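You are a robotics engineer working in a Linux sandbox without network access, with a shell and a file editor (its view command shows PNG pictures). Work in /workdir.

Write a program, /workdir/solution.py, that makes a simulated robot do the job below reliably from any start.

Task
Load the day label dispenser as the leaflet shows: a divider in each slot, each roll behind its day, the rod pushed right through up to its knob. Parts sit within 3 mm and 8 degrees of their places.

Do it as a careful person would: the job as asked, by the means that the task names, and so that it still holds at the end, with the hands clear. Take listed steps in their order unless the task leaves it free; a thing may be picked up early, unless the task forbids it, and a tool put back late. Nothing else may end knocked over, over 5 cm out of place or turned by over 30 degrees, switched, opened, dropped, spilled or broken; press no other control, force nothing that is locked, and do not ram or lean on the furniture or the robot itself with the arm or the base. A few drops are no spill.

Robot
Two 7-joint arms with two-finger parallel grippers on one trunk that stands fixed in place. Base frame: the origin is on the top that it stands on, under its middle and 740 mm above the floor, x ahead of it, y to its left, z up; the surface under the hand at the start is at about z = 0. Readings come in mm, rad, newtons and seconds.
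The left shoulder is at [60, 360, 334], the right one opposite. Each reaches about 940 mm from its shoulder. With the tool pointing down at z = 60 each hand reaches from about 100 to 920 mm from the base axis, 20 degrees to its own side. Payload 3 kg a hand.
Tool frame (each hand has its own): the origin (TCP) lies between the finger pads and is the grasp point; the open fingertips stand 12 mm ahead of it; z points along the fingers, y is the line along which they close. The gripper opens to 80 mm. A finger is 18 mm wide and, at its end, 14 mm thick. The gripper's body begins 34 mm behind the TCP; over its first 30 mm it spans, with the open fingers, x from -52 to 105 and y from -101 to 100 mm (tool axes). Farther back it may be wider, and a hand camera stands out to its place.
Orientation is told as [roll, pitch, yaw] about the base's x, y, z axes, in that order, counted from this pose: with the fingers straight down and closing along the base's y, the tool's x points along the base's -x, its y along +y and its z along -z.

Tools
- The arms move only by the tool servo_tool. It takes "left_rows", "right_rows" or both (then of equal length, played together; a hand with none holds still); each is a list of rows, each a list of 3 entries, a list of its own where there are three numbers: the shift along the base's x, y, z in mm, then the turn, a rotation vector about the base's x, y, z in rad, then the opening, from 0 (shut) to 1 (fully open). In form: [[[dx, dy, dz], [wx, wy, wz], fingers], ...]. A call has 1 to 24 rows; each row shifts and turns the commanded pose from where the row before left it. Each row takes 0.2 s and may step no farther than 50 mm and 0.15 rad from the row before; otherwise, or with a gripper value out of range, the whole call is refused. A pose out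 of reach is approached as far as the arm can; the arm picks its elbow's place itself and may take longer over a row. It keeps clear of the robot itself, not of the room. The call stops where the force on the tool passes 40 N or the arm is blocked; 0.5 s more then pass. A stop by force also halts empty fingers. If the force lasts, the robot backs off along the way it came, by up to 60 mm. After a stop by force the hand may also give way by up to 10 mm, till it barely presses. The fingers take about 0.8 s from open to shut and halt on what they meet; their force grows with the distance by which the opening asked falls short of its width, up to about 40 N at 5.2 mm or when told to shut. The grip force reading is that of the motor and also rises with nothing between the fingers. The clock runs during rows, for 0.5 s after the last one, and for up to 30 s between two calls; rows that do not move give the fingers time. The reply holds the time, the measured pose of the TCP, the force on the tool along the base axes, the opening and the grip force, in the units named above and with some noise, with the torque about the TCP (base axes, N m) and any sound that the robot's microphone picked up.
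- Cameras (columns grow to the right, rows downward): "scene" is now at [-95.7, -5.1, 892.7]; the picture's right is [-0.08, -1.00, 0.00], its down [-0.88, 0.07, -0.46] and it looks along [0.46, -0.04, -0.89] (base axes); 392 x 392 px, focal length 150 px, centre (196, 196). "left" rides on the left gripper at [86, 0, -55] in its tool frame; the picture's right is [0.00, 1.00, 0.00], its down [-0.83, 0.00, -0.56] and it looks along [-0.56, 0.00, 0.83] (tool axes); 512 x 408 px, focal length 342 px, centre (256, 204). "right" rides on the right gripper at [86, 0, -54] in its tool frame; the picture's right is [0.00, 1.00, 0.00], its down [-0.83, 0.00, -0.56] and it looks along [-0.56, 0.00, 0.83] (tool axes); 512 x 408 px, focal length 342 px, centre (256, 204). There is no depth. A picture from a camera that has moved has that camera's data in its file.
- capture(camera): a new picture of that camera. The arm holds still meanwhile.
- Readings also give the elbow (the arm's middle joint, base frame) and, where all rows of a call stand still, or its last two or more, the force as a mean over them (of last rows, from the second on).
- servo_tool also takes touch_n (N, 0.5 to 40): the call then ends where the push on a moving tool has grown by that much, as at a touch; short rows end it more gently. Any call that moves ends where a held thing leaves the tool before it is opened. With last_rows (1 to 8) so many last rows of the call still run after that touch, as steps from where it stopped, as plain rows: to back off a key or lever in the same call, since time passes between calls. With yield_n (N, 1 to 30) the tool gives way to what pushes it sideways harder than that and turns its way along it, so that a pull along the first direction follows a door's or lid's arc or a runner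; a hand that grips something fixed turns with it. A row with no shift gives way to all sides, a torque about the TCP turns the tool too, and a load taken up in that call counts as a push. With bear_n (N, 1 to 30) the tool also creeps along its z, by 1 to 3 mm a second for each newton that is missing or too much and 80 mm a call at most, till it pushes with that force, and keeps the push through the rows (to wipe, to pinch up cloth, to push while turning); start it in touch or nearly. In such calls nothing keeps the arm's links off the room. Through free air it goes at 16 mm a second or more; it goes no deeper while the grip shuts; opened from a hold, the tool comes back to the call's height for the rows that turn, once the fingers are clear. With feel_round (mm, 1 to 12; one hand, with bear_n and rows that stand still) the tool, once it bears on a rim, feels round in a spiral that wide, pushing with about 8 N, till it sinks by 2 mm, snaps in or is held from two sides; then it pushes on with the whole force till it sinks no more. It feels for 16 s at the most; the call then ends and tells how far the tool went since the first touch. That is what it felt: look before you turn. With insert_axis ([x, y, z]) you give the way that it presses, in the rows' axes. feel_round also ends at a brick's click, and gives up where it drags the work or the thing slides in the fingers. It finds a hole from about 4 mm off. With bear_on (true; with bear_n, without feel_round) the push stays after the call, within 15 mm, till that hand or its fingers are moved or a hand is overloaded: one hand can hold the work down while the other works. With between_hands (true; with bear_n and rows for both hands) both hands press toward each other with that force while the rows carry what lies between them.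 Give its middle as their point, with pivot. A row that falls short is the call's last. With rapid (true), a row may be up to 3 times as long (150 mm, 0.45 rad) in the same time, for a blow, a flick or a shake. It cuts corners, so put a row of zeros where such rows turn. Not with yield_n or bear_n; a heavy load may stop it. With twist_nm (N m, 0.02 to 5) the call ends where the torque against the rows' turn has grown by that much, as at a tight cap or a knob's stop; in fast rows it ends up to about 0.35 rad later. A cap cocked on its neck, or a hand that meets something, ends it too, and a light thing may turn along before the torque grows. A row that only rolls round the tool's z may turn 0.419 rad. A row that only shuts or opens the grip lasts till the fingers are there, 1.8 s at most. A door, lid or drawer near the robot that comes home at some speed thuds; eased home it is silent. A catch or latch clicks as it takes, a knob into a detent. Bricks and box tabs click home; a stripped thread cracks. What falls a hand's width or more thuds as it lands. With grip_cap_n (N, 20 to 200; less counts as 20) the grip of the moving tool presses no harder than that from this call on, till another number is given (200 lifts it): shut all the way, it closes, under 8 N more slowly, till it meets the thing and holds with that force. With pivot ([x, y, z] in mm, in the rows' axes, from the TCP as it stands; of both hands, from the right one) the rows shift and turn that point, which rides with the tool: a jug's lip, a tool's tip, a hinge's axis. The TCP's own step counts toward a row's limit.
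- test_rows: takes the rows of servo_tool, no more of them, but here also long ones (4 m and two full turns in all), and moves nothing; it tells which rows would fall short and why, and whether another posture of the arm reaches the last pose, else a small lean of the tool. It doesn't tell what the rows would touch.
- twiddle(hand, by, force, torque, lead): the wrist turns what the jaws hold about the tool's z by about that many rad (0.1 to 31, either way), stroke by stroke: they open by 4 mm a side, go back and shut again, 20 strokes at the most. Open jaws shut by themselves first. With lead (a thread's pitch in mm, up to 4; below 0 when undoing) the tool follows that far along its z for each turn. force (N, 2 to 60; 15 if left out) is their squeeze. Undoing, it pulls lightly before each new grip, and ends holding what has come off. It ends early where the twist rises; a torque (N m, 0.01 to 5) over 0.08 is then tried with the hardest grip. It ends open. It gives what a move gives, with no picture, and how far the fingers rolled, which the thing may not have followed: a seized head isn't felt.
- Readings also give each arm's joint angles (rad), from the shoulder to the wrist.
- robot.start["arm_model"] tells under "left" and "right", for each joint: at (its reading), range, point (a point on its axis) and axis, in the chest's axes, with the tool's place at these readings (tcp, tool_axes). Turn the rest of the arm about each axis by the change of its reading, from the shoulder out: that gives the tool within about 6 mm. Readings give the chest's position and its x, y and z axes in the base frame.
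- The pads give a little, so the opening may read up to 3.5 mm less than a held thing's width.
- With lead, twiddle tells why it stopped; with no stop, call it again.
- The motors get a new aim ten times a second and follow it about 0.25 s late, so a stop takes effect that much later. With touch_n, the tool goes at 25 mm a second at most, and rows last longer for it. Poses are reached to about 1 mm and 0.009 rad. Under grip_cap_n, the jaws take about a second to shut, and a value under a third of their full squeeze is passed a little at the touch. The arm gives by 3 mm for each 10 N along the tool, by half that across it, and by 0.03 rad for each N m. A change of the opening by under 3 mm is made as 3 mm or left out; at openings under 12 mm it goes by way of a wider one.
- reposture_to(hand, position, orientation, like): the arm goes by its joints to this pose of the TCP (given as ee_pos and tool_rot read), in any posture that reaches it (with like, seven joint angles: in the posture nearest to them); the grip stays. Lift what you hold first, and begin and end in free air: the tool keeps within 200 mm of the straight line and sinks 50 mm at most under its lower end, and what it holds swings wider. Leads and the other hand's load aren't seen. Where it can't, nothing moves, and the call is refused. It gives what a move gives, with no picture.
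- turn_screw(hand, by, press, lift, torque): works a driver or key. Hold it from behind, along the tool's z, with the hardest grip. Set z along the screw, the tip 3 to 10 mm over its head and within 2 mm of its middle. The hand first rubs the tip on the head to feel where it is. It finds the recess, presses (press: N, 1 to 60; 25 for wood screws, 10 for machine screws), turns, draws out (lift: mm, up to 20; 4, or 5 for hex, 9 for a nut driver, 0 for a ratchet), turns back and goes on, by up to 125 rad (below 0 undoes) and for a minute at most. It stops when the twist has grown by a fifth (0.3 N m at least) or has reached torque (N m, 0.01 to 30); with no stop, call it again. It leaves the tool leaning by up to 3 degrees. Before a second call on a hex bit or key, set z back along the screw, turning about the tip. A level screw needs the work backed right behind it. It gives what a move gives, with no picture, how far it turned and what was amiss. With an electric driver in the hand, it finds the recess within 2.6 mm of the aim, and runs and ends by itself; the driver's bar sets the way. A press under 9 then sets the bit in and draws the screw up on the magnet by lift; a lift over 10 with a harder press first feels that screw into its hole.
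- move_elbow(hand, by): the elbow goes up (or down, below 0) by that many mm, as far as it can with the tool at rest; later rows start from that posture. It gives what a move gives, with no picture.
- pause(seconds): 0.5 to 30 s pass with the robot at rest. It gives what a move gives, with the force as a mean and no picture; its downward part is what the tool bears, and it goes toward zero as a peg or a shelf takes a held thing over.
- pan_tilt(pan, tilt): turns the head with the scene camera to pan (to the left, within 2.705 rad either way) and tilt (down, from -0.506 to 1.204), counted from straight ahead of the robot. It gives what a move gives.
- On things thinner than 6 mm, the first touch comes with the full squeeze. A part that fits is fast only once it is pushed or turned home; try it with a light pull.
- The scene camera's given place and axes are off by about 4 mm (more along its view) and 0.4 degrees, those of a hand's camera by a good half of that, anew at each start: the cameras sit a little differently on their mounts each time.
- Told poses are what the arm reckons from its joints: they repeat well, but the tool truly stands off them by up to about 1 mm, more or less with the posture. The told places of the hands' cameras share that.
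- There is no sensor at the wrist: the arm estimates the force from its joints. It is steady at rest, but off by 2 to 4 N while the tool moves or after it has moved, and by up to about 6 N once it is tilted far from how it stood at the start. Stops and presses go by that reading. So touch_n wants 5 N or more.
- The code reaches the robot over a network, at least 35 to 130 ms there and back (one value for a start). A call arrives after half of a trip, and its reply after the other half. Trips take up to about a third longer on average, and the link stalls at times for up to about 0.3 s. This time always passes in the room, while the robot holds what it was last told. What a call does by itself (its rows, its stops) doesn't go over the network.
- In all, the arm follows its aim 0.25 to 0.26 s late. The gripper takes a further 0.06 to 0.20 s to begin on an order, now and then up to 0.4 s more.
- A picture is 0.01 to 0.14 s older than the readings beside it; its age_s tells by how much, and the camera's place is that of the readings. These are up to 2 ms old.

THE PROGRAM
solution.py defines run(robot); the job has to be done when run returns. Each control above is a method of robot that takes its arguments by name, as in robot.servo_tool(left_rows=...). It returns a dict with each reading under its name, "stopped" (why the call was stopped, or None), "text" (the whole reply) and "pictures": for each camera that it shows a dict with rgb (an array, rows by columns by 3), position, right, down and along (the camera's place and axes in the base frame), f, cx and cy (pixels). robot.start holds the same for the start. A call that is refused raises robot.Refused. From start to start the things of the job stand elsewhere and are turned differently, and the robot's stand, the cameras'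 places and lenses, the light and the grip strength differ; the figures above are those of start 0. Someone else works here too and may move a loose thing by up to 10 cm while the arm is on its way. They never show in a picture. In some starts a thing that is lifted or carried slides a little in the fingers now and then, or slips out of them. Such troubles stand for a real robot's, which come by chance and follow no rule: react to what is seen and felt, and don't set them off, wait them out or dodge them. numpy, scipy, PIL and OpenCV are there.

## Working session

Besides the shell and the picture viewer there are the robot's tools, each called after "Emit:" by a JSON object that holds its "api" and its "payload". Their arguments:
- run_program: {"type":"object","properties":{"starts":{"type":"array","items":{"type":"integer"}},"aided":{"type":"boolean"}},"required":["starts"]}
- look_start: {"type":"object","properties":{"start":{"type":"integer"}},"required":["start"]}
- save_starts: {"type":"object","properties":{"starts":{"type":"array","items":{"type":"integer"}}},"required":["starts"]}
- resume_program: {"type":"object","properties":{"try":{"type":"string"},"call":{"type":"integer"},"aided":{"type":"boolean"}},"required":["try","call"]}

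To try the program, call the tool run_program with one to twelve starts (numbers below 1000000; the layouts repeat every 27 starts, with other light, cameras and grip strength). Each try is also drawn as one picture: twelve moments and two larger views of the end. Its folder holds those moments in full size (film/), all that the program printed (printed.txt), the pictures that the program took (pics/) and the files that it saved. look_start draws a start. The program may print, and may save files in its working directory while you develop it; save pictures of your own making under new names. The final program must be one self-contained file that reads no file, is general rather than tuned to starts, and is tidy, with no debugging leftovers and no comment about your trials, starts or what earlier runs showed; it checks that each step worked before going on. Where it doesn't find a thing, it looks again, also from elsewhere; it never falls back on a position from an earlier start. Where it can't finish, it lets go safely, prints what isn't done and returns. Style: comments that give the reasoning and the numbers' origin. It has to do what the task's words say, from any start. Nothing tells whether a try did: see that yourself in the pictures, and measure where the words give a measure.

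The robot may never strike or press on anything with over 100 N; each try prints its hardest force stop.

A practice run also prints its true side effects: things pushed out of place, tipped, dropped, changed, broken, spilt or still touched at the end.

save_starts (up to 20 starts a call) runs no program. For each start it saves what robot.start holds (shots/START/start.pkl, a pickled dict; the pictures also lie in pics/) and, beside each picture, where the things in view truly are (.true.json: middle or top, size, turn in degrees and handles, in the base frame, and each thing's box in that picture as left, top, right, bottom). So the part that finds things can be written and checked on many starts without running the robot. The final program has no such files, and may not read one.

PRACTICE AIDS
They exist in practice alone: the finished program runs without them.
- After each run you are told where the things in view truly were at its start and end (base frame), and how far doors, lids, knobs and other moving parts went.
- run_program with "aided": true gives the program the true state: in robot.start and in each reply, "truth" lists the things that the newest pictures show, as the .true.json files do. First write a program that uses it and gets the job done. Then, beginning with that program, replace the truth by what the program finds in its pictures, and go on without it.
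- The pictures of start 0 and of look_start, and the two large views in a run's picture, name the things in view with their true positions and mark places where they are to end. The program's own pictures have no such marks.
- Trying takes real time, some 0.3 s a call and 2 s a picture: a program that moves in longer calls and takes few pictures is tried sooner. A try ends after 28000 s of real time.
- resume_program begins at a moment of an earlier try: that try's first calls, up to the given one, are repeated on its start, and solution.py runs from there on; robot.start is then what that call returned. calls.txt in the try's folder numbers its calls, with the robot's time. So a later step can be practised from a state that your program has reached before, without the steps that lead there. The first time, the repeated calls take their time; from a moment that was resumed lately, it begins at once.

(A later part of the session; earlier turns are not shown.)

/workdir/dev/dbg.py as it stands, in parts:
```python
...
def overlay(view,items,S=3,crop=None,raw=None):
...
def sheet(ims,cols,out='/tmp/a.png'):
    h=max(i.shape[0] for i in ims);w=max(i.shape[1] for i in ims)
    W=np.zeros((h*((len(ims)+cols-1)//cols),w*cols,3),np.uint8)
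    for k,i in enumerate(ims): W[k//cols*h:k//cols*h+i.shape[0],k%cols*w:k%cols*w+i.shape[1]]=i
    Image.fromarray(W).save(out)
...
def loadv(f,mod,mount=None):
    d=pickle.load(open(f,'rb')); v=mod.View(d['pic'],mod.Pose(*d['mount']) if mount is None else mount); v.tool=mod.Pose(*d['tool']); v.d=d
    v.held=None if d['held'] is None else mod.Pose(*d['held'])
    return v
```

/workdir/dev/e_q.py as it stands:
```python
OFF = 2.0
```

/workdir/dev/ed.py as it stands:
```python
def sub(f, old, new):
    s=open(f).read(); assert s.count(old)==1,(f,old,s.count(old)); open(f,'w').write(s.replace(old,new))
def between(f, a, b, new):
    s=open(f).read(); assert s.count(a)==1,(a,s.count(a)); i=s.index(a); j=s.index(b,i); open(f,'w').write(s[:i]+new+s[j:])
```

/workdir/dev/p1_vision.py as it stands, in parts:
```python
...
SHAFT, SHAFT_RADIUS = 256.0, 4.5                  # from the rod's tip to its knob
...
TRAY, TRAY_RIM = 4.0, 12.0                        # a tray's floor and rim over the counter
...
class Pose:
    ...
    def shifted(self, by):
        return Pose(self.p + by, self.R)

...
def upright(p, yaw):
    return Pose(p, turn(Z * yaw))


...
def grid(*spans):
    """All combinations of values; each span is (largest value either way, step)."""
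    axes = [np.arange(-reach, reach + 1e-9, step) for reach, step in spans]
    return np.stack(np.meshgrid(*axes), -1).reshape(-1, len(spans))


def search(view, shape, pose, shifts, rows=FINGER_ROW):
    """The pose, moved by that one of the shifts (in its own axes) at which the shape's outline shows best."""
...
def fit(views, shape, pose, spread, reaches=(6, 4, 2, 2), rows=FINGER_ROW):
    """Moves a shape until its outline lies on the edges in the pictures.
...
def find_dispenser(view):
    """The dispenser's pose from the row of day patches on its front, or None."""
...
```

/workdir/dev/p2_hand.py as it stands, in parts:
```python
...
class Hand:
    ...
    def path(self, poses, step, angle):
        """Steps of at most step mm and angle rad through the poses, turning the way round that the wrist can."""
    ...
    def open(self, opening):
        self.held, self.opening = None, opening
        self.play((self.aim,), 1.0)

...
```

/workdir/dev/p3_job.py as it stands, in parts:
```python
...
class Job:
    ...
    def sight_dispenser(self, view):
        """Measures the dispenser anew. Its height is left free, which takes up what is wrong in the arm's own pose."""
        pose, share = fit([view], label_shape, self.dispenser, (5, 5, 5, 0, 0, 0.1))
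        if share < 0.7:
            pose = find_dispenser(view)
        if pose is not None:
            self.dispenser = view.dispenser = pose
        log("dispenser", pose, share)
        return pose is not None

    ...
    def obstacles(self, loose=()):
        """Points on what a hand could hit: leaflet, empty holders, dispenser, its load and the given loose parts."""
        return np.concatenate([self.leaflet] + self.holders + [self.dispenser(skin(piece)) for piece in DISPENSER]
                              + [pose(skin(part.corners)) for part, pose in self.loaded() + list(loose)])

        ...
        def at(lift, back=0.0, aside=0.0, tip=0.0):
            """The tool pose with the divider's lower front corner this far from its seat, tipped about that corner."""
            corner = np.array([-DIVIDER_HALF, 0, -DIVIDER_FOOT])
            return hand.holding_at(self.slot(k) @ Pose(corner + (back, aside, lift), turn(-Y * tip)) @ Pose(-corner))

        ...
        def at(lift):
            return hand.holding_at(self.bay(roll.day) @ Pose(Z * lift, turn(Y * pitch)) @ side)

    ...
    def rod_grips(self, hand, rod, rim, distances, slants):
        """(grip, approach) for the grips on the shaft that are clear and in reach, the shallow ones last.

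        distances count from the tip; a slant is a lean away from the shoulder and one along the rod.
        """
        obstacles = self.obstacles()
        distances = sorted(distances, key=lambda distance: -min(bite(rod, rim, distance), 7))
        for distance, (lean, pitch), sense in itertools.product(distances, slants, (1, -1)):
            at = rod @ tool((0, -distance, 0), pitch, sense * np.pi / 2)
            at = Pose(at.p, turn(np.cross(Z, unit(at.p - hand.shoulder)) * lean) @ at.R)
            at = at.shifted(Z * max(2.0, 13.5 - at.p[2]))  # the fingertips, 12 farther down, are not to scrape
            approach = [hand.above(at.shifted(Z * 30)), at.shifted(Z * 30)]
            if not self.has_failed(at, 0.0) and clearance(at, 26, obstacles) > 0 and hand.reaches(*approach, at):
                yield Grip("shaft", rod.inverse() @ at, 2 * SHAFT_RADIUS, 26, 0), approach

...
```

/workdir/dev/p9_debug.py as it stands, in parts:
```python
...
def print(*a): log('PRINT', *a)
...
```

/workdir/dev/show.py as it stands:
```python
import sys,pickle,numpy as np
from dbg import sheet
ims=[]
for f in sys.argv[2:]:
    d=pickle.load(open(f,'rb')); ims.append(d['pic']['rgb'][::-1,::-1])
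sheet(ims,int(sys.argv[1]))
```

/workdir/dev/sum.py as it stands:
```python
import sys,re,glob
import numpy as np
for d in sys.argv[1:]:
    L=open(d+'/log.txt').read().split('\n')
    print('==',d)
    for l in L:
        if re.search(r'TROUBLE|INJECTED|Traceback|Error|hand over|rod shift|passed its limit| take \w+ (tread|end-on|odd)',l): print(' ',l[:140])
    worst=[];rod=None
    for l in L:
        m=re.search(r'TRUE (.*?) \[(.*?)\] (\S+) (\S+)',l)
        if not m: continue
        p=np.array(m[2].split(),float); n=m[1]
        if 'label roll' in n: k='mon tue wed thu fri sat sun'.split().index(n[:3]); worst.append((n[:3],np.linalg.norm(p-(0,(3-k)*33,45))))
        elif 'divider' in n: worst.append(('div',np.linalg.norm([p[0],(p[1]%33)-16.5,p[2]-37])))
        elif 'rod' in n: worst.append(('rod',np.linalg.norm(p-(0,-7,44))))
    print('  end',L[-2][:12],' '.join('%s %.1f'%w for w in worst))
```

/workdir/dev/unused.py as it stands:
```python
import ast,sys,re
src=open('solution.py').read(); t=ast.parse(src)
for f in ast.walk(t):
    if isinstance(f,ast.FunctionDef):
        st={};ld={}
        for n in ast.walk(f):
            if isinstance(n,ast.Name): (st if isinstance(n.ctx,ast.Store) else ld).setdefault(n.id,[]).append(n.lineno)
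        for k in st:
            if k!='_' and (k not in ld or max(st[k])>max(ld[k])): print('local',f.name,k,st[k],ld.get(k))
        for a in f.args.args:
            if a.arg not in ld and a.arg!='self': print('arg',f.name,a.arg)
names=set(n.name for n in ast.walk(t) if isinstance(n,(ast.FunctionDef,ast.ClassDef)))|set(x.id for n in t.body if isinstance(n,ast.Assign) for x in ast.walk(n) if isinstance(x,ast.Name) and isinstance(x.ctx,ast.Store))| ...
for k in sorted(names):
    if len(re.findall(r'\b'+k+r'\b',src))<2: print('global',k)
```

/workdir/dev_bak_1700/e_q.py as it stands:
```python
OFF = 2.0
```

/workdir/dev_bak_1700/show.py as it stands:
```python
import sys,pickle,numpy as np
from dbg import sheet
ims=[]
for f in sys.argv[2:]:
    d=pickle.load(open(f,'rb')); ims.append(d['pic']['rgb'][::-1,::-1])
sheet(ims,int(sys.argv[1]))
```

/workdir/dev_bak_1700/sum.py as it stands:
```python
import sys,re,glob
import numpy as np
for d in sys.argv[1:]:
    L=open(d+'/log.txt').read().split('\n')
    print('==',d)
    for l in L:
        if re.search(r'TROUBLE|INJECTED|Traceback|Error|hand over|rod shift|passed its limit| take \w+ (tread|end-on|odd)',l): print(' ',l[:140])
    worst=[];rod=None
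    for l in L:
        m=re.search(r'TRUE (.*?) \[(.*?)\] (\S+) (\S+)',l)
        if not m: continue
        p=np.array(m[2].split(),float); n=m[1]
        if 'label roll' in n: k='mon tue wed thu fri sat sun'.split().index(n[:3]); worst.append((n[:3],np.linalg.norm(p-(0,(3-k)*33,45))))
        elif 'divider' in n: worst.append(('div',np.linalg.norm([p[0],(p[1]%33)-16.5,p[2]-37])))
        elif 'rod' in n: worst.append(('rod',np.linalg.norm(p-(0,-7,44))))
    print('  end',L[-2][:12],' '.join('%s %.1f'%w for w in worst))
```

View /tmp/a.png

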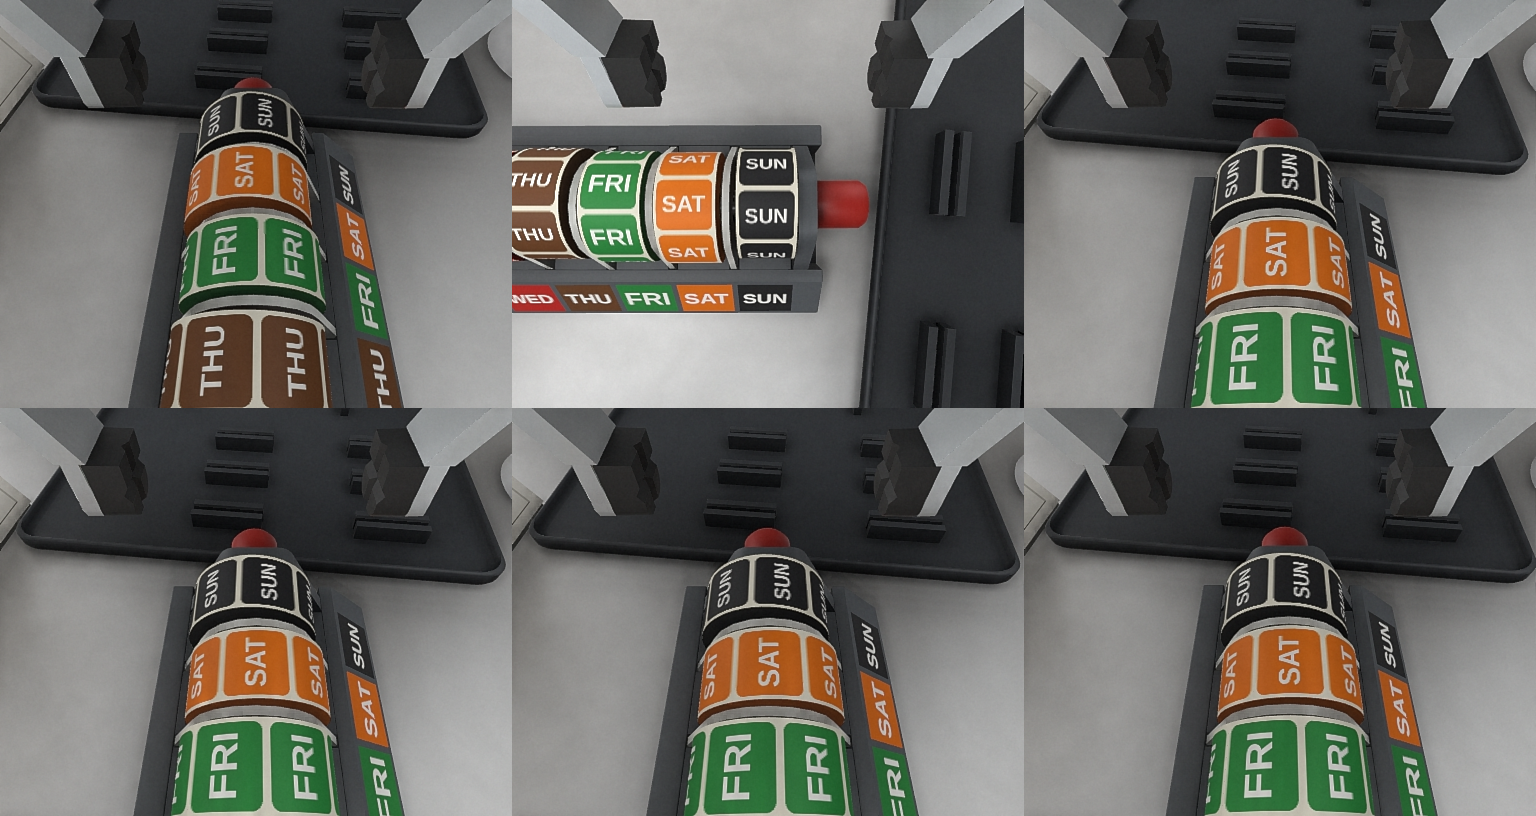

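```bash
cd /workdir; grep "dispenser <" runs/058_start75/log.txt | awk 'NR%6==1' | cut -c1-100; grep -n "^def fit" -A62 dev/p1_vision.py; grep -n "^def label_shape" -A22 dev/p1_vision.py; grep -n "^def find_dispenser" -A45 dev/p1_vision.py; cat dev/dbg.py | head -16
```

```text
[22 30s] dispenser <[305.14 -87.05  -0.87] [0.  0.  5.8]> 1.00
[65 82s] dispenser <[305.18 -87.1   -1.03] [0.  0.  5.8]> 1.00
[117 144s] dispenser <[305.26 -86.87  -0.96] [0.  0.  5.8]> 1.00
[169 204s] dispenser <[305.5  -86.96  -0.8 ] [0.   0.   5.77]> 0.99
[242 284s] dispenser <[307.31 -86.97  -2.05] [0.   0.   5.94]> 1.00
[314 362s] dispenser <[307.08 -86.97  -1.66] [0.   0.   5.97]> 1.00
[368 423s] dispenser <[306.38 -86.39  -0.52] [0.   0.   5.96]> 1.00
[395 473s] dispenser <[307.54 -87.12  -1.9 ] [0.   0.   5.95]> 1.00
[408 484s] dispenser <[303.67 -90.95  -3.43] [0.  0.  5.9]> 0.26
[450 540s] dispenser <[307.15 -87.17  -1.72] [0.   0.   5.92]> 1.00
[546 681s] dispenser <[307.69 -87.08  -1.78] [0.   0.   6.23]> 1.00
245:def fit(views, shape, pose, spread, reaches=(6, 4, 2, 2), rows=FINGER_ROW):
246-    """Moves a shape until its outline lies on the edges in the pictures.
247-
248-    spread tells how far it may be off (mm and rad in its own axes; 0 holds it),
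249-    reaches how many pixels away edges are sought in each round.
250-    Gives the pose and the share of the outline that lies on an edge.
251-    """
252-    spread = np.array(spread, float)
253-    free, x, share = spread > 0, np.zeros(6), 0.0
254-
255-    def misses(values, seen):
256-        x[free] = values * spread[free]
257-        now = pose.nudged(x)
258-        return np.concatenate([((view.project(now(points)) - pixels) * inward).sum(1)
259-                               for view, points, pixels, inward in seen] + [0.5 * values])
260-
261-    for reach in reaches:
262-        seen, total = [], 0
263-        for view in views:
264-            points, pixels, inward, ways = view.outline(shape, pose.nudged(x), rows)
265-            total += len(points)
266-            if len(points):
267-                offset, height = view.steps(pixels, inward, ways, reach)
268-                clear = height > 4  # twice the grain of a noisy camera
269-                seen.append((view, points[clear], (pixels + offset[:, None] * inward)[clear], inward[clear]))
270-        if sum(len(points) for _, points, _, _ in seen) < 15:
271-            return pose, 0.0
272-        result = least_squares(misses, x[free] / spread[free], args=(seen,), loss="soft_l1", f_scale=0.5, max_nfev=12)
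273-        share = np.sum(np.abs(misses(result.x, seen)[:-free.sum()]) < 1.0) / total
274-    return pose.nudged(x), share
275-
276-
277-def find_mount(view, lens):
278-    """How the camera sits against its told place, from where the open fingers show; None if they don't.
279-
280-    lens is the told camera in the tool's frame. The camera's tilt can't be told from
281-    a shift here, but at 0.003 rad it is worth 0.3 mm at the distances that matter.
282-    """
283-    def shape(eye):
284-        return [(lens.inverse()(pad), -LIGHTER) for pad in PADS]
285-
286-    pose = search(view, shape, view.told, grid((7.5, 0.75), (7.5, 0.75), (13.5, 1.5)), np.inf)
287-    pose, share = fit([view], shape, pose, (3, 3, 5, 0, 0, 0.005), (3, 2, 2), np.inf)
288-    return pose.inverse() @ view.told if share > 0.6 else None
289-
290-
291-def disc(width):
292-    return cv2.getStructuringElement(cv2.MORPH_ELLIPSE, (width, width))
293-
294-
295-def filled(view, hull):
296-    return cv2.fillConvexPoly(np.zeros(view.grey.shape, np.uint8), hull.astype(np.int32), 1) > 0
297-
298-
299-def silhouette(view, corners):
300-    """The pixels that a convex body covers, and 3 more all round."""
301-    hull = cv2.convexHull(view.project(corners).astype(np.float32))
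302-    return cv2.dilate(filled(view, hull).astype(np.uint8), disc(7)) > 0
303-
304-
305-def blobs(view, mask, z, areas, gap=0.0, solid=0.0):
306-    """Outlines (pixels) of the patches of a mask whose area, if they lie at height z, is within areas (mm^2).
307-
92:def label_shape(eye):
93-    return [(prism(LABEL_EDGES, (3 - k) * PITCH - LABEL_HALF, (3 - k) * PITCH + LABEL_HALF), TINTS[k])
94-            for k in range(6)]
95-
96-
97-# A 66 x 26 foot with square corners that tapers to an arc of radius 23 round the hole; 3 thick.
98-DIVIDER = prism(np.r_[ring(23.0)[:17], [(s * DIVIDER_HALF, z) for s in (-1, 1) for z in (-15, -DIVIDER_FOOT)]],
99-                -1.5, 1.5)
100-
101-
102-def divider_shape(eye):
103-    return [(DIVIDER, LIGHTER)]
104-
105-
106-def seated_divider_shape(eye):
107-    return [(DIVIDER[DIVIDER[:, 2] > -DIVIDER_FOOT], LIGHTER)]  # its foot is hidden in the slot
108-
109-
110-def roll_shape(day):
111-    def shape(eye):
112-        # The colour ends 1.5 short of a side, at a white margin, unless the coloured side itself shows.
113-        ends = [s * (ROLL_HALF if s * eye[1] > 2 * ROLL_HALF else ROLL_HALF - 1.5) for s in (-1, 1)]
114-        return [(prism(ring(ROLL_RADIUS), *ends), TINTS[day] if day < 6 else -LIGHTER)]
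368:def find_dispenser(view):
369-    """The dispenser's pose from the row of day patches on its front, or None."""
370-    x, z = np.mean(LABEL_EDGES, axis=0)
371-    patches = [(day, view.at_height(middle(hull), z)) for day in range(6)
372-               for hull in day_blobs(view, day, z, (200, 1100), gap=0)]  # one is 30 x 25
373-    best, best_share = None, 0.5
374-    for day, a in patches:
375-        for other, b in patches:
376-            if 2 <= other - day <= 3 and abs(np.linalg.norm(a - b) - (other - day) * PITCH) < 6:
377-                R = turn(Z * np.arctan2(b[0] - a[0], a[1] - b[1]))
378-                guess = Pose(a - R @ (x, (3 - day) * PITCH, z), R)
379-                if best is None or np.linalg.norm(guess.p - best.p) > 8:
380-                    pose, share = fit([view], label_shape, guess, (5, 5, 5, 0, 0, 0.1))
381-                    if share > best_share and abs(pose.p[2]) < 15:
382-                        best, best_share = pose, share
383-    return best
384-
385-
386-FLAT = turn(X * np.pi / 2)      # lays a divider or roll on its side
387-FLIP = Pose(R=turn(Z * np.pi))  # swaps its two like faces
388-
389-
390-class Part:
391-    """How to find a divider or a roll, be it standing, lying or leaning."""
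392-
393-    def guesses(self, view, hull):
394-        """Standing and lying poses for a blob, each with the spread that keeps it so."""
395-        for yaw in np.arange(4) * np.pi / 4:
396-            yield upright(view.at_height(middle(hull), TRAY + self.foot), yaw), (30, 30, 0, 0, 0, 1)
397-        for yaw in self.lying_yaws:
398-            lying = Pose(view.at_height(middle(hull), TRAY + self.thickness / 2), turn(Z * yaw) @ FLAT)
399-            yield lying, (30, 0, 30, 0, 1, 0)
400-
401-    def find(self, view, hulls=None):
402-        """(miss in mm, pose, blob) for what may be such a part: the likeliest first, and one for each place."""
403-        found = []
404-        for hull in self.blobs(view) if hulls is None else hulls:
405-            pose, miss = min((match_blobs([(view, hull)], self.shape, *guess) for guess in self.guesses(view, hull)),
406-                             key=lambda match: match[1])
407-            found.append((miss, pose, hull))
408-        found.sort(key=lambda match: match[0])
409-        return [match for k, match in enumerate(found)
410-                if all(np.linalg.norm(middle(match[2]) - middle(better[2])) > 10 for better in found[:k])]
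411-
412-    def measure(self, views, near):
413-        """The pose of the part near a point, from two close pictures, and the share of its outline that shows."""
import numpy as np, cv2
from PIL import Image
def overlay(view,items,S=3,crop=None,raw=None):
    im=cv2.resize(np.clip(view.rgb,0,255).astype(np.uint8) if raw is None else raw,None,fx=S,fy=S,interpolation=cv2.INTER_CUBIC)
    allp=[]
    for shape,pose,rows in items:
        P,uv,n,w=view.outline(shape,pose,rows)
        if not len(P): continue
        off,h=view.steps(uv,n,w,2); allp.append(uv)
        for p,o,hh,nn in zip(uv,off,h,n):
            c=(0,255,0) if hh>4 and abs(o)<1 else (255,0,255) if hh>4 else (0,255,255)
            cv2.circle(im,tuple(np.round(((p+.5)*S-.5)*16).astype(int)),16,c,-1,cv2.LINE_AA,4)
    if crop and allp:
        a=np.concatenate(allp); c=(a.min(0)+a.max(0))/2*S; w,h=crop
        im=cv2.getRectSubPix(im,(w,h),(float(round(c[0]))+.5,float(round(c[1]))+.5))
    return im[::-1,::-1]
```

```bash
cd /workdir; grep -n "^def search" -A22 dev/p1_vision.py; grep -n "^def grid" -A6 dev/p1_vision.py; cat dev/build.sh; cat dev/final.sh; cat > /tmp/t1.py <<'E'
import sys,time; sys.path.insert(0,'/workdir/dev'); sys.path.insert(0,'/workdir')
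import numpy as np, solution as S
from dbg import *
d0=S.upright(np.array([307.2,-87.1,-1.7]),np.radians(5.92))
ims=[]
for n in (408,419,422,428,434,440):
    v=loadv(f'/workdir/runs/058_start75/v{n}.pkl',S)
    t=time.time()
    p,s=S.fit([v],S.label_shape,d0,(5,5,5,0,0,0.1))
    st=S.search(v,S.label_shape,d0,S.grid((6,1),(6,1),(0,1)),S.FINGER_ROW)
    q,s2=S.fit([v],S.label_shape,st,(5,5,5,0,0,0.1))
    print(n,np.round(p.p,1),round(s,2),np.round(st.p,1),np.round(q.p,1),np.degrees(q.yaw).round(2),round(s2,2),round(time.time()-t,2), np.round(v.d['mount'][0],2))
    ims.append(overlay(v,[(S.label_shape,q,S.FINGER_ROW)],1))
sheet(ims,3)
E
python /tmp/t1.py
```

```text
234:def search(view, shape, pose, shifts, rows=FINGER_ROW):
235-    """The pose, moved by that one of the shifts (in its own axes) at which the shape's outline shows best."""
236-    points, _, inward, ways = view.outline(shape, pose, rows)
237-    if not len(points):
238-        return pose
239-    pixels = view.project(pose(points + shifts[:, None]))
240-    rise = ((view.sample(pixels + 2 * inward) - view.sample(pixels - 2 * inward)) * ways).sum(2)
241-    # The root keeps a short, bright stretch from outweighing a long, faint one.
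242-    return pose @ Pose(shifts[np.sqrt(np.maximum(rise, 0)).mean(1).argmax()])
243-
244-
245-def fit(views, shape, pose, spread, reaches=(6, 4, 2, 2), rows=FINGER_ROW):
246-    """Moves a shape until its outline lies on the edges in the pictures.
247-
248-    spread tells how far it may be off (mm and rad in its own axes; 0 holds it),
249-    reaches how many pixels away edges are sought in each round.
250-    Gives the pose and the share of the outline that lies on an edge.
251-    """
252-    spread = np.array(spread, float)
253-    free, x, share = spread > 0, np.zeros(6), 0.0
254-
255-    def misses(values, seen):
256-        x[free] = values * spread[free]
228:def grid(*spans):
229-    """All combinations of values; each span is (largest value either way, step)."""
230-    axes = [np.arange(-reach, reach + 1e-9, step) for reach, step in spans]
231-    return np.stack(np.meshgrid(*axes), -1).reshape(-1, len(spans))
232-
233-
234-def search(view, shape, pose, shifts, rows=FINGER_ROW):
#!/bin/sh
cd /workdir; cat dev/p1_vision.py dev/p2_hand.py dev/p3_job.py dev/p9_debug.py $1 > solution.py; python -m pyflakes solution.py 2>/dev/null; python -c "import ast;ast.parse(open('solution.py').read())"
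#!/bin/sh
cd /workdir; cat dev/p0_doc.py dev/p1_vision.py dev/p2_hand.py dev/p3_job.py | grep -v -E '^\s*log\(' | sed -e 's/left = \(hand.feel(.*)\) *#L$/\1/' > solution.py
awk 'length > 120 {print FILENAME": "FNR": "length}' solution.py; wc solution.py
408 [313.6 -87.9   6.1] 0.25 [304.2 -87.4  -1.7] [304.1 -87.4  -0.9] 5.85 0.99 0.05 [-1.76  2.04 -0.74]
419 [307.  -87.1  -1.7] 1.0 [307.2 -87.1  -1.7] [307.  -87.1  -1.7] 5.87 1.0 0.03 [-1.76  2.04 -0.74]
422 [310.9 -84.9   7.5] 0.23 [304.2 -87.4  -1.7] [304.  -87.   -0.9] 5.85 1.0 0.03 [-1.76  2.04 -0.74]
428 [313.5 -87.4   6.1] 0.29 [304.2 -87.4  -1.7] [304.  -87.2  -0.9] 5.86 1.0 0.03 [-1.76  2.04 -0.74]
434 [311.2 -85.4   7.1] 0.25 [304.2 -87.4  -1.7] [304.1 -87.1  -0.9] 5.88 1.0 0.03 [-1.76  2.04 -0.74]
440 [313.4 -87.5   6. ] 0.28 [303.2 -87.5  -1.7] [304.  -87.2  -0.9] 5.86 1.0 0.03 [-1.76  2.04 -0.74]
```

```bash
cd /workdir; for r in 054 055 056 058; do for d in runs/${r}_*/; do grep -h "\] dispenser " $d/log.txt | awk -v d=$d '{s=$NF+0; n++; if (s<0.9) {k++; t=t" "substr($1,2)":"s}} END {print d, n, k+0, substr(t,1,150)}'; done; done
```

```text
runs/054_start33/ 59 1  370:0.1
runs/054_start41/ 50 0 
runs/054_start45/ 50 0 
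runs/054_start46/ 54 0 
runs/054_start47/ 64 0 
runs/054_start60/ 55 1  341:0.1
runs/055_start54/ 52 0 
runs/055_start55/ 51 0 
runs/055_start56/ 56 0 
runs/055_start57/ 50 0 
runs/055_start68/ 50 0 
runs/055_start72/ 52 0 
runs/055_start73/ 48 0 
runs/055_start74/ 50 0 
runs/056_start58/ 58 0 
runs/056_start59/ 65 0 
runs/056_start61/ 55 0 
runs/056_start62/ 55 0 
runs/056_start63/ 51 0 
runs/056_start64/ 55 0 
runs/056_start65/ 58 0 
runs/056_start66/ 63 0 
runs/056_start67/ 54 0 
runs/056_start69/ 53 0 
runs/058_start101/ 48 0 
runs/058_start59/ 60 0 
runs/058_start70/ 50 1  390:0.89
runs/058_start75/ 77 17  408:0.26 422:0.29 428:0.28 434:0.25 440:0.28 459:0.23 465:0.27 471:0.28 477:0.28 489:0.27 495:0.25 501:0.28 507:0.29 519:0.21 525:0.28 531:0.24 537:0
runs/058_start76/ 52 0 
runs/058_start77/ 49 0 
runs/058_start78/ 52 0 
runs/058_start79/ 50 0 
runs/058_start80/ 52 0 
runs/058_start95/ 54 0 
```

```bash
cd /workdir/dev; python - <<'E'
from ed import *
sub('p3_job.py','''        pose, share = fit([view], label_shape, self.dispenser, (5, 5, 5, 0, 0, 0.1))
        if share < 0.7:
            pose = find_dispenser(view)
''','''        spread = (5, 5, 5, 0, 0, 0.1)
        pose, share = fit([view], label_shape, self.dispenser, spread)
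        if share < 0.7:  # with the wrist turned, the arm's error changes by up to 4: too far for a fit from close by
            start = search(view, label_shape, self.dispenser, grid((6, 1), (6, 1), (0, 1)))
            pose, share = fit([view], label_shape, start, spread)
        if share < 0.7:
            pose = find_dispenser(view)
''')
E
cd /workdir; sh dev/build.sh dev/e_q.py; cat > /tmp/t2.py <<'E'
import sys,time,re,glob,random; sys.path.insert(0,'/workdir/dev'); sys.path.insert(0,'/workdir')
import numpy as np, solution as S, os
from dbg import *
rng=np.random.default_rng(0)
N=0;bad=0;got=0
for d in sorted(glob.glob('/workdir/runs/058_*/')):
    for l in open(d+'log.txt'):
        m=re.match(r'\[(\d+) \d+s\] dispenser <\[(.*?)\] \[(.*?)\]> (\S+)',l)
        if not m or float(m[4])<0.95: continue
        f=d+'v%03d.pkl'%int(m[1])
        if not os.path.exists(f): continue
        p=np.array(m[2].split(),float); yaw=np.radians(float(m[3].split()[2]))
        v=loadv(f,S)
        for _ in range(3):
            r=rng.choice([3,5,8,12,20,33,40]); a=rng.uniform(0,6.28)
            g=S.upright(p+(r*np.cos(a),r*np.sin(a),rng.normal()*0.7),yaw+rng.normal()*0.02*(r>5))
            st=S.search(v,S.label_shape,g,S.grid((6,1),(6,1),(0,1)))
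            q,s=S.fit([v],S.label_shape,st,(5,5,5,0,0,0.1))
            N+=1
            if s>=0.7:
                got+=1
                if np.linalg.norm((q.p-p)[:2])>1.2: bad+=1; print(f,r,np.round(q.p-p,1),round(np.degrees(q.yaw-yaw),1),round(s,2))
print(N,got,bad)
E
python /tmp/t2.py
```

```text
/workdir/runs/058_start59/v479.pkl 8 [-0.1 -2.6  0.2] 0.0 0.76
1575 718 1
```

```bash
cd /workdir/dev; python - <<'E'
from ed import *
sub('p3_job.py','''            pose, share = fit([view], label_shape, start, spread)
        if share < 0.7:
            pose = find_dispenser(view)
''','''            pose, share = fit([view], label_shape, start, spread)
            pose = pose if share > 0.85 else find_dispenser(view)
''')
E
python show.py 3 ../runs/058_start59/v{354,357,359,371,373,376}.pkl; grep -n "def grasp" -A28 p2_hand.py;  grep -n "def play" -A45 p2_hand.py
```

```text
160:    def grasp(self, part, thickness):
161-        """Shuts the fingers on a part and checks by their opening that they have it."""
162-        self.open(0.0)
163-        if self.readings["stopped"]:  # a fingertip caught on the counter, and the stop halted the fingers too
164-            self.open(0.0)
165-        # The pads give by up to 3.5, and a part that is taken by its edges may turn to a narrower way.
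166-        if not max(min(thickness - 3.5, 0.85 * thickness), 1.2) < self.width < thickness + 2:
167-            return False
168-        self.held, self.held_width = self.pose.inverse() @ part, self.width
169-        return True
170-
171-    def holding_at(self, part):
172-        """The tool pose that puts the held part at this pose."""
173-        return part @ self.held.inverse()
174-
175-    def above(self, pose, z=TRAVEL):
176-        """The pose raised to a height, and moved outward if the wrist would come within 295 of the shoulder's axis."""
177-        outward = (pose((0, 0, -210)) - self.shoulder) * (1, 1, 0)
178-        return pose.shifted(Z * max(z - pose.p[2], 0) + unit(outward) * np.clip(295 - np.linalg.norm(outward), 0, 50))
179-
180-    def rise(self, z=TRAVEL):
181-        if self.aim.p[2] < z - 5:
182-            try:
183-                self.go(self.aim.shifted(Z * min(z - self.aim.p[2], 40)), self.above(self.aim, z), step=30)
184-            except Stuck:  # close to its shoulder it can't go straight up
185-                self.go(self.above(self.aim, z), step=30)
186-
187-    def unwind(self):
188-        """Goes by its joints to a posture like its first. An arm that is wound to its ends follows no straight way."""
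111:    def play(self, poses, step, **limits):
112-        """Moves through the poses in rows of at most step mm. Tells whether it got to the last."""
113-        path = self.path(poses, step, 0.14)
114-        for first in range(0, len(path), 24):
115-            part = path[first:first + 24]
116-            self.readings.update(self.robot.servo_tool(**self.rows(part), **limits))
117-            stopped = self.readings["stopped"] or ""
118-            # A row that is out of reach ends the call without a word, so the pose has to tell.
119-            arrived = (not stopped and np.linalg.norm(self.pose.p - part[-1].p) < 5
120-                       and np.linalg.norm(spin_between(self.pose, part[-1])) < 0.06)
121-            self.aim = part[-1] if arrived else self.pose
122-            if self.held is not None and ("left the tool" in stopped or self.width < self.held_width / 2):
123-                self.held = None
124-                raise Trouble("the part slipped out of the fingers")
125-            if not arrived:
126-                return False
127-        return True
128-
129-    def go(self, *poses, step=45.0, rest=0):
130-        """A move through free air; rest adds rows that stand still, in which the arm settles."""
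131-        way = [self.aim] + self.path(poses, step, 0.14)
132-        if self.play(poses + poses[-1:] * rest, step):
133-            return
134-        if not self.readings["stopped"]:
135-            raise Stuck(f"the {self.name} hand didn't get where it was sent")
136-        # Only the way it came is known to be free.
137-        passed = np.argmin([np.linalg.norm(pose.p - self.aim.p) for pose in way])
138-        self.play(way[:passed][:-4:-1], step)
139-        raise Bumped(f"the {self.name} hand ran into something")
140-
141-    def feel(self, pose, force=10.0, slack=2.0, tries=5, step=5.0):
142-        """Moves gently until it touches. Gives the distance that is left, or 0 if nothing was in the way.
143-
144-        The force reading jumps by some newtons as the arm starts and stops,
145-        so a touch counts only once a second try gets no farther.
146-        """
147-        left = np.inf
148-        for _ in range(tries):
149-            if self.play((pose,), step, touch_n=force):
150-                return 0.0
151-            before, left = left, np.linalg.norm(self.pose.p - pose.p)
152-            if left < slack or before - left < 1.0:
153-                break
154-        return left
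155-
156-    def open(self, opening):
```

View /tmp/a.png

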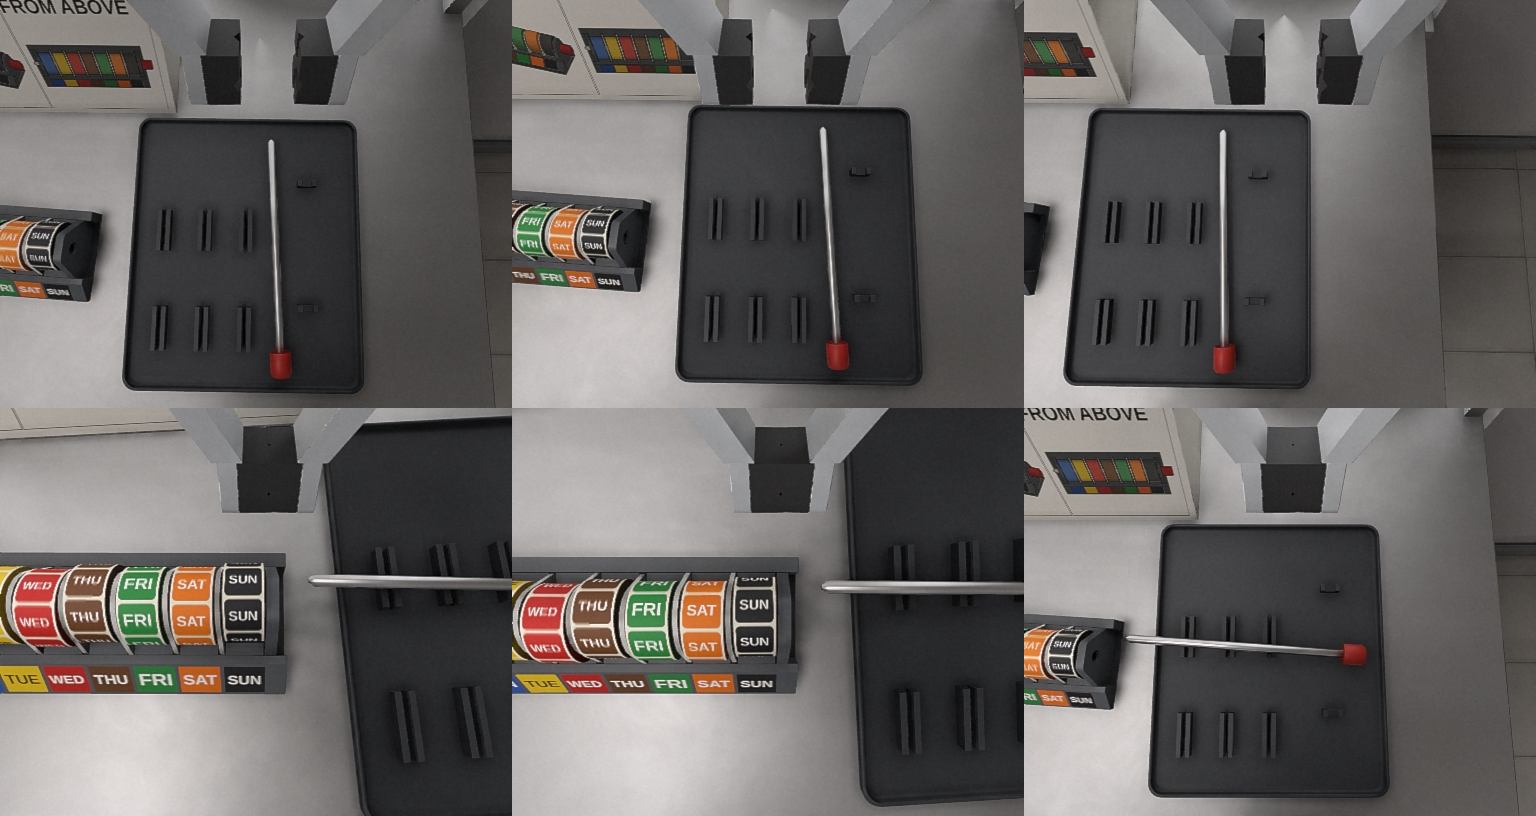

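```bash
cd /workdir; sed -n 1,90p dev/p1_vision.py; sed -n 1,60p dev/p2_hand.py; grep -h "rod <" runs/05[4-8]_*/log.txt | grep -v held | awk '{print}' | sed -e 's/  */ /g' | cut -c1-90 | awk -F'[][]' '{split($4,a," "); if (a[3]<14) print}'
```

```text
import contextlib
import itertools

import cv2
import numpy as np
from scipy.optimize import least_squares
from scipy.spatial import ConvexHull
from scipy.spatial.transform import Rotation

# ---------------------------------------------------------------- the parts
# Lengths are in mm and were measured in calibrated hand-camera pictures.
# Dispenser frame: origin on the counter under the middle of the rod's line,
# X to the back, Y toward Monday, Z up. Dividers and rolls have their origin in
# their hole and y along it; the rod has its origin at its tip, y toward it.
DAYS = ("Monday", "Tuesday", "Wednesday", "Thursday", "Friday", "Saturday", "Sunday")
COLOURS = np.array([(30, 70, 170), (215, 185, 25), (175, 35, 35), (100, 60, 40),
                    (35, 115, 50), (205, 100, 25)], float)  # Monday to Saturday; Sunday is black
PITCH = 33.0                                      # from one day's bay to the next
LABEL_HALF = 15.1                                 # half the width of a day's patch on the front
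LABEL_EDGES = ((-60.34, 12.76), (-41.79, 29.60))  # (X, Z) of its lower and upper edge
SLOT_RIM = 31.0                                   # height of the slots' mouths
DIVIDER_SEAT = 46.0                               # height of a seated divider's hole
DIVIDER_FOOT = 41.0                               # from its hole down to its lower edge
DIVIDER_HALF = 33.0                               # half its width; the slot is 1.3 longer than the divider
ROLL_SEAT = 45.0                                  # height of a seated roll's axis
ROLL_RADIUS, ROLL_HALF = 26.5, 13.0
ROLL_FLATS = 20                                   # its tread has flats, and it rolls on until it rests on one
WALL = 122.0                                      # |Y| of the end walls' outer faces
HOLE = 45.5                                       # height of the rod's holes in them
SHAFT, SHAFT_RADIUS = 256.0, 4.5                  # from the rod's tip to its knob
KNOB, KNOB_RADIUS = 26.0, 12.0
TRAY, TRAY_RIM = 4.0, 12.0                        # a tray's floor and rim over the counter

X, Y, Z = np.eye(3)


def unit(v):
    return v / np.maximum(np.linalg.norm(v, axis=-1, keepdims=True), 1e-9)


def turn(vector):
    return Rotation.from_rotvec(vector).as_matrix()


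class Pose:
    """A place and three axes (the columns of R)."""

    def __init__(self, p=(0, 0, 0), R=np.eye(3)):
        self.p, self.R = np.array(p, float), np.array(R, float)

    def __call__(self, points):
        return np.asarray(points, float) @ self.R.T + self.p

    def __matmul__(self, other):
        return Pose(self(other.p), self.R @ other.R)

    def inverse(self):
        return Pose(-self.p @ self.R, self.R.T)

    def shifted(self, by):
        return Pose(self.p + by, self.R)

    def nudged(self, six):
        """Shifted and turned in its own axes."""
        return self @ Pose(six[:3], turn(six[3:6]))

    @property
    def yaw(self):
        return np.arctan2(-self.R[0, 1], self.R[1, 1])


def upright(p, yaw):
    return Pose(p, turn(Z * yaw))


# A shape tells, for an eye at a given place in the part's frame, the convex
# pieces whose outlines show. Each comes with the way (in RGB) in which the
# picture changes from outside to inside, or with None where that isn't known.
LIGHTER = unit(np.ones(3))
TINTS = unit(COLOURS - COLOURS.mean(1, keepdims=True))


def ring(radius, count=32):
    angles = np.arange(count) * 2 * np.pi / count
    return radius * np.c_[np.cos(angles), np.sin(angles)]


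def prism(outline, y0, y1):
    return np.array([(x, y, z) for y in (y0, y1) for x, z in outline])



# ---------------------------------------------------------------- moving
DOWN = np.diag([-1.0, 1.0, -1.0])  # the tool's axes with the fingers straight down
OPEN = 80.0
LEAN = 0.55  # leaning out this far, a hand reaches close to its shoulder and its camera looks straight down
TRAVEL = 145.0  # from this height a carried part passes 20 over a seated roll, the highest thing on the counter


class Trouble(Exception):
    """A step went wrong; it is worth looking again and starting the step over."""


class Bumped(Trouble):
    pass


class Stuck(Trouble):
    pass


def tool(p, pitch=0.0, yaw=0.0, roll=0.0):
    return Pose(p, turn(Z * yaw) @ turn(Y * pitch) @ turn(X * roll) @ DOWN)


def spin_between(a, b):
    return Rotation.from_matrix(b.R @ a.R.T).as_rotvec()


def skin(corners):
    """Points some 5 mm apart on the surface of a convex body."""
    spans = [np.linspace(low, high, int((high - low) / 5) + 2) for low, high in zip(corners.min(0), corners.max(0))]
    points = np.stack(np.meshgrid(*spans), -1).reshape(-1, 3)
    planes = ConvexHull(corners).equations
    outside = (points @ planes[:, :3].T + planes[:, 3]).max(1)
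    return np.r_[corners, points[(outside < 0.1) & (outside > -4)]]


def clearance(pose, opening, points):
    """How many mm a hand at this pose stays clear of the points and of the counter with its trays."""
    # Boxes in the tool's frame, each from one corner to the other: palm, body, camera and wrist; then the fingers.
    body = [((-20, -101, -50), (20, 101, -34)), ((-32, -101, -105), (32, 101, -50)),
            ((32, -22, -88), (110, 22, -45)), ((-52, -52, -200), (52, 52, -105))]
    fingers = [((-9, side * opening / 2, back), (9, side * (opening / 2 + thickness), front)) for side in (-1, 1)
               for thickness, back, front in ((14, -8, 12), (21, -20, -8), (27, -34, -20))]
    boxes = np.array(body + fingers)
    centres, halves = boxes.mean(1), np.abs(boxes[:, 1] - boxes[:, 0]) / 2
    gaps = (np.abs(pose.inverse()(points)[:, None] - centres) - halves).max(2)
    heights = pose(centres)[:, 2] - halves @ np.abs(pose.R[2])
    # The body has to stay over the trays' rims; the fingertips may come down on the counter, as they go by feel.
    return min(gaps.min(initial=np.inf), heights[:len(body)].min() - 20, heights[len(body):].min() + 8)


class Hand:
    def __init__(self, robot, name, readings):
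        self.robot, self.name, self.readings = robot, name, readings
        self.side = 1 if name == "left" else -1
        self.shoulder = np.array([60.0, 360.0 * self.side, 334.0])
        self.aim, self.opening, self.first_joints = self.pose, OPEN, list(readings[name + "_joint angles"])
        view = View(robot.start["pictures"][name])
[374 431s] rod <[ 454.9 -377.34 9.74] [ -1.87 1.43 -74.65]> 7.04 0.70
[394 452s] rod <[ 454.93 -377.22 10.03] [ -1.77 1.36 -74.66]> 6.98 0.70
[348 403s] rod <[ 471.78 -565.5 10.59] [ -1.23 1.75 -109.6 ]> 6.66 0.63
[339 380s] rod <[ 455.68 -374.94 9.95] [ -1.64 1.24 -74.39]> 7.12 0.72
[421 483s] rod <[ 414.63 -263.92 10.11] [-3.46 -0.04 1.35]> 8.80 0.80
[425 484s] rod <[ 103.57 -465.25 12.6 ] [-1.16 -0.95 78.85]> 6.88 0.67
[359 397s] rod <[ 464.38 -423.98 10.15] [ -0.83 0.79 -87.22]> 7.38 0.67
```

```bash
cd /workdir/dev; python - <<'E'
from ed import *
sub('p3_job.py','''        obstacles = self.obstacles()
        distances = sorted(''','''        obstacles, floor = self.obstacles(), np.clip(rod.p[2] - SHAFT_RADIUS, 0, TRAY)  # the counter or a tray's
        distances = sorted(''')
sub('p3_job.py','''            at = at.shifted(Z * max(2.0, 13.5 - at.p[2]))  # the fingertips, 12 farther down, are not to scrape
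''','''            at = at.shifted(Z * max(2.0, floor + 13.5 - at.p[2]))  # the fingertips, 12 farther down, are not to scrape
''')
E
cd /workdir; cp -r dev dev_bak_1810; sh dev/build.sh dev/e_q.py
```

```text
(no output)
```

Emit:
{"api": "run_program", "payload": {"starts": [59,75], "aided": true}}

```text
start 59: the program ran to its end; ended at 497 s after 435 calls; force stops 0; side effects: none; picture: runs/059_start59/film.png
truly, at the start (base frame, mm): day label dispenser middle [321.0, -80.0, 33.0], turned -94.0 degrees; monday label roll middle [357.0, 198.0, 31.0], turned -90.0 degrees; tuesday label roll middle [232.0, 186.0, 31.0], turned -90.0 degrees; wednesday label roll middle [232.0, 302.0, 31.0], turned -90.0 degrees; thursday label roll middle [357.0, 136.0, 31.0], turned -90.0 degrees; friday label roll middle [232.0, 244.0, 31.0], turned -90.0 degrees; saturday label roll middle [357.0, 260.0, 31.0], turned -90.0 degrees; sunday label roll middle [232.0, 128.0, 31.0], turned -90.0 degrees; roll divider middle [232.0, -295.0, 36.0], turned -90.0 degrees; roll divider middle [232.0, -345.0, 36.0], turned -90.0 degrees; roll divider middle [232.0, -395.0, 36.0], turned -90.0 degrees; roll divider middle [347.0, -295.0, 36.0], turned -90.0 degrees; roll divider middle [347.0, -345.0, 36.0], turned -90.0 degrees; roll divider middle [347.0, -395.0, 36.0], turned -90.0 degrees; dispenser rod middle [323.0, -432.0, 13.0], turned -177.0 degrees; day label leaflet middle [597.0, -90.0, 133.0], turned -90.0 degrees
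truly, at the end (base frame, mm): day label dispenser middle [321.0, -79.0, 33.0], turned -94.0 degrees; monday label roll middle [336.0, 17.0, 45.0], turned -94.0 degrees; tuesday label roll middle [334.0, -15.0, 45.0], turned -93.0 degrees; wednesday label roll middle [330.0, -48.0, 45.0], turned -94.0 degrees; thursday label roll middle [331.0, -80.0, 45.0], turned -94.0 degrees; friday label roll middle [329.0, -113.0, 45.0], turned -94.0 degrees; saturday label roll middle [326.0, -146.0, 45.0], turned -94.0 degrees; sunday label roll middle [324.0, -179.0, 45.0], turned -94.0 degrees; roll divider middle [328.0, -97.0, 37.0], turned -94.0 degrees; roll divider middle [324.0, -162.0, 37.0], turned -93.0 degrees; roll divider middle [331.0, -64.0, 37.0], turned -94.0 degrees; roll divider middle [327.0, -129.0, 37.0], turned -93.0 degrees; dispenser rod middle [329.0, -87.0, 44.0], turned -94.0 degrees; black divider tray middle [327.0, -392.0, 10.0], turned -90.0 degrees; white roll tray middle [327.0, 215.0, 6.0], turned -90.0 degrees

start 75: the program ran to its end; ended at 585 s after 470 calls; force stops 0; side effects: none; picture: runs/059_start75/film.png
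truly, at the start (base frame, mm): day label dispenser middle [297.0, -88.0, 33.0], turned -84.0 degrees; monday label roll middle [357.0, 198.0, 31.0], turned -90.0 degrees; tuesday label roll middle [232.0, 186.0, 31.0], turned -90.0 degrees; wednesday label roll middle [232.0, 302.0, 31.0], turned -90.0 degrees; thursday label roll middle [357.0, 136.0, 31.0], turned -90.0 degrees; friday label roll middle [232.0, 244.0, 31.0], turned -90.0 degrees; saturday label roll middle [355.0, 274.0, 31.0], turned -91.0 degrees; sunday label roll middle [232.0, 128.0, 31.0], turned -90.0 degrees; roll divider middle [232.0, -295.0, 36.0], turned -90.0 degrees; roll divider middle [232.0, -345.0, 36.0], turned -90.0 degrees; roll divider middle [232.0, -395.0, 36.0], turned -90.0 degrees; roll divider middle [347.0, -295.0, 36.0], turned -90.0 degrees; roll divider middle [347.0, -345.0, 36.0], turned -90.0 degrees; roll divider middle [347.0, -395.0, 36.0], turned -90.0 degrees; dispenser rod middle [327.0, -470.0, 18.0], turned 180.0 degrees; day label leaflet middle [597.0, -90.0, 133.0], turned -90.0 degrees
truly, at the end (base frame, mm): day label dispenser middle [297.0, -88.0, 33.0], turned -84.0 degrees; monday label roll middle [297.0, 11.0, 45.0], turned -84.0 degrees; tuesday label roll middle [299.0, -21.0, 45.0], turned -83.0 degrees; wednesday label roll middle [302.0, -54.0, 45.0], turned -84.0 degrees; thursday label roll middle [305.0, -87.0, 45.0], turned -84.0 degrees; friday label roll middle [308.0, -120.0, 45.0], turned -84.0 degrees; saturday label roll middle [314.0, -153.0, 45.0], turned -83.0 degrees; sunday label roll middle [316.0, -186.0, 45.0], turned -84.0 degrees; roll divider middle [303.0, -71.0, 37.0], turned -84.0 degrees; roll divider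 middle [314.0, -169.0, 37.0], turned -84.0 degrees; roll divider middle [307.0, -104.0, 37.0], turned -84.0 degrees; roll divider middle [310.0, -136.0, 37.0], turned -84.0 degrees; dispenser rod middle [306.0, -94.0, 44.0], turned -84.0 degrees; black divider tray middle [327.0, -394.0, 10.0], turned -90.0 degrees; white roll tray middle [327.0, 215.0, 6.0], turned -90.0 degrees
```

```bash
cd /workdir; python dev/sum.py runs/059_*/ | cut -c1-220; sh dev/final.sh; python dev/unused.py; python -m pyflakes solution.py; grep -n -i -E "log\(|truth|debug|start [0-9]|open\(\"|pickle" solution.py | head; cat dev/p0_doc.py
```

```text
== runs/059_start59/
  end [435 497s]   mon 2.2 tue 1.2 wed 2.2 thu 1.5 fri 1.9 sat 1.3 sun 1.6 div 0.7 div 1.0 div 0.3 div 1.2 div 0.9 div 1.0 rod 0.4
== runs/059_start75/
  [348 407s] TROUBLE the part slipped out of the fingers
  end [470 585s]   mon 1.9 tue 0.6 wed 0.3 thu 0.4 fri 0.9 sat 1.6 sun 0.4 div 0.2 div 0.8 div 0.2 div 0.7 div 0.5 div 0.7 rod 0.2
 1632 11140 86105 solution.py
local label_shape k [101] [100, 100, 100]
arg label_shape eye
arg divider_shape eye
arg seated_divider_shape eye
arg rod_shape eye
local match_blobs hull [361] [360]
local match_blobs corners [367] [366]
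local match_blobs span [367] [366]
local find_dispenser best_share [380, 389] [388]
local find_dispenser hull [379] [378]
local black_tray_rim hull [515] [514]
local clearance thickness [622] [621]
local clearance back [622] [621]
local clearance front [622] [621]
local misses view [266] [265]
local misses points [266] [265]
local misses pixels [266] [265]
local misses inward [266] [265]
arg shape eye
local misses view [367] [366]
local misses corners [367] [366]
local misses span [367] [366]
local blobs k [468] [467]
local upside_down each [507] [506]
local rows a [654] [653, 653]
local rows b [654] [653, 653]
local path start [667, 676] [669, 674]
local has_failed failed [1009] [1008, 1008]
local hand_over start [1151] [1150]
local insert_roll pitch [1247] [1244]
local take_rod inside [1413] [1412]
local sight_rod point [1455] [1454]
local sight_rod amount [1455] [1454]
local push_rod roll [1516] [1514]
local set_down yaw [1562] [1561]
global __call__
global __matmul__
global run
"""Loads the day label dispenser: six dividers, seven rolls, then the rod.

All is found and measured with the hand cameras, by fitting the parts' outlines to the pictures.
A held part and the dispenser are measured in the same picture, so the errors of arm and camera
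cancel, and the last millimetres of every move go by feel. Each step ends with a look at what it
did. After any trouble it looks at how things stand and starts that step over.
"""
python3.13: No module named pyflakes
```

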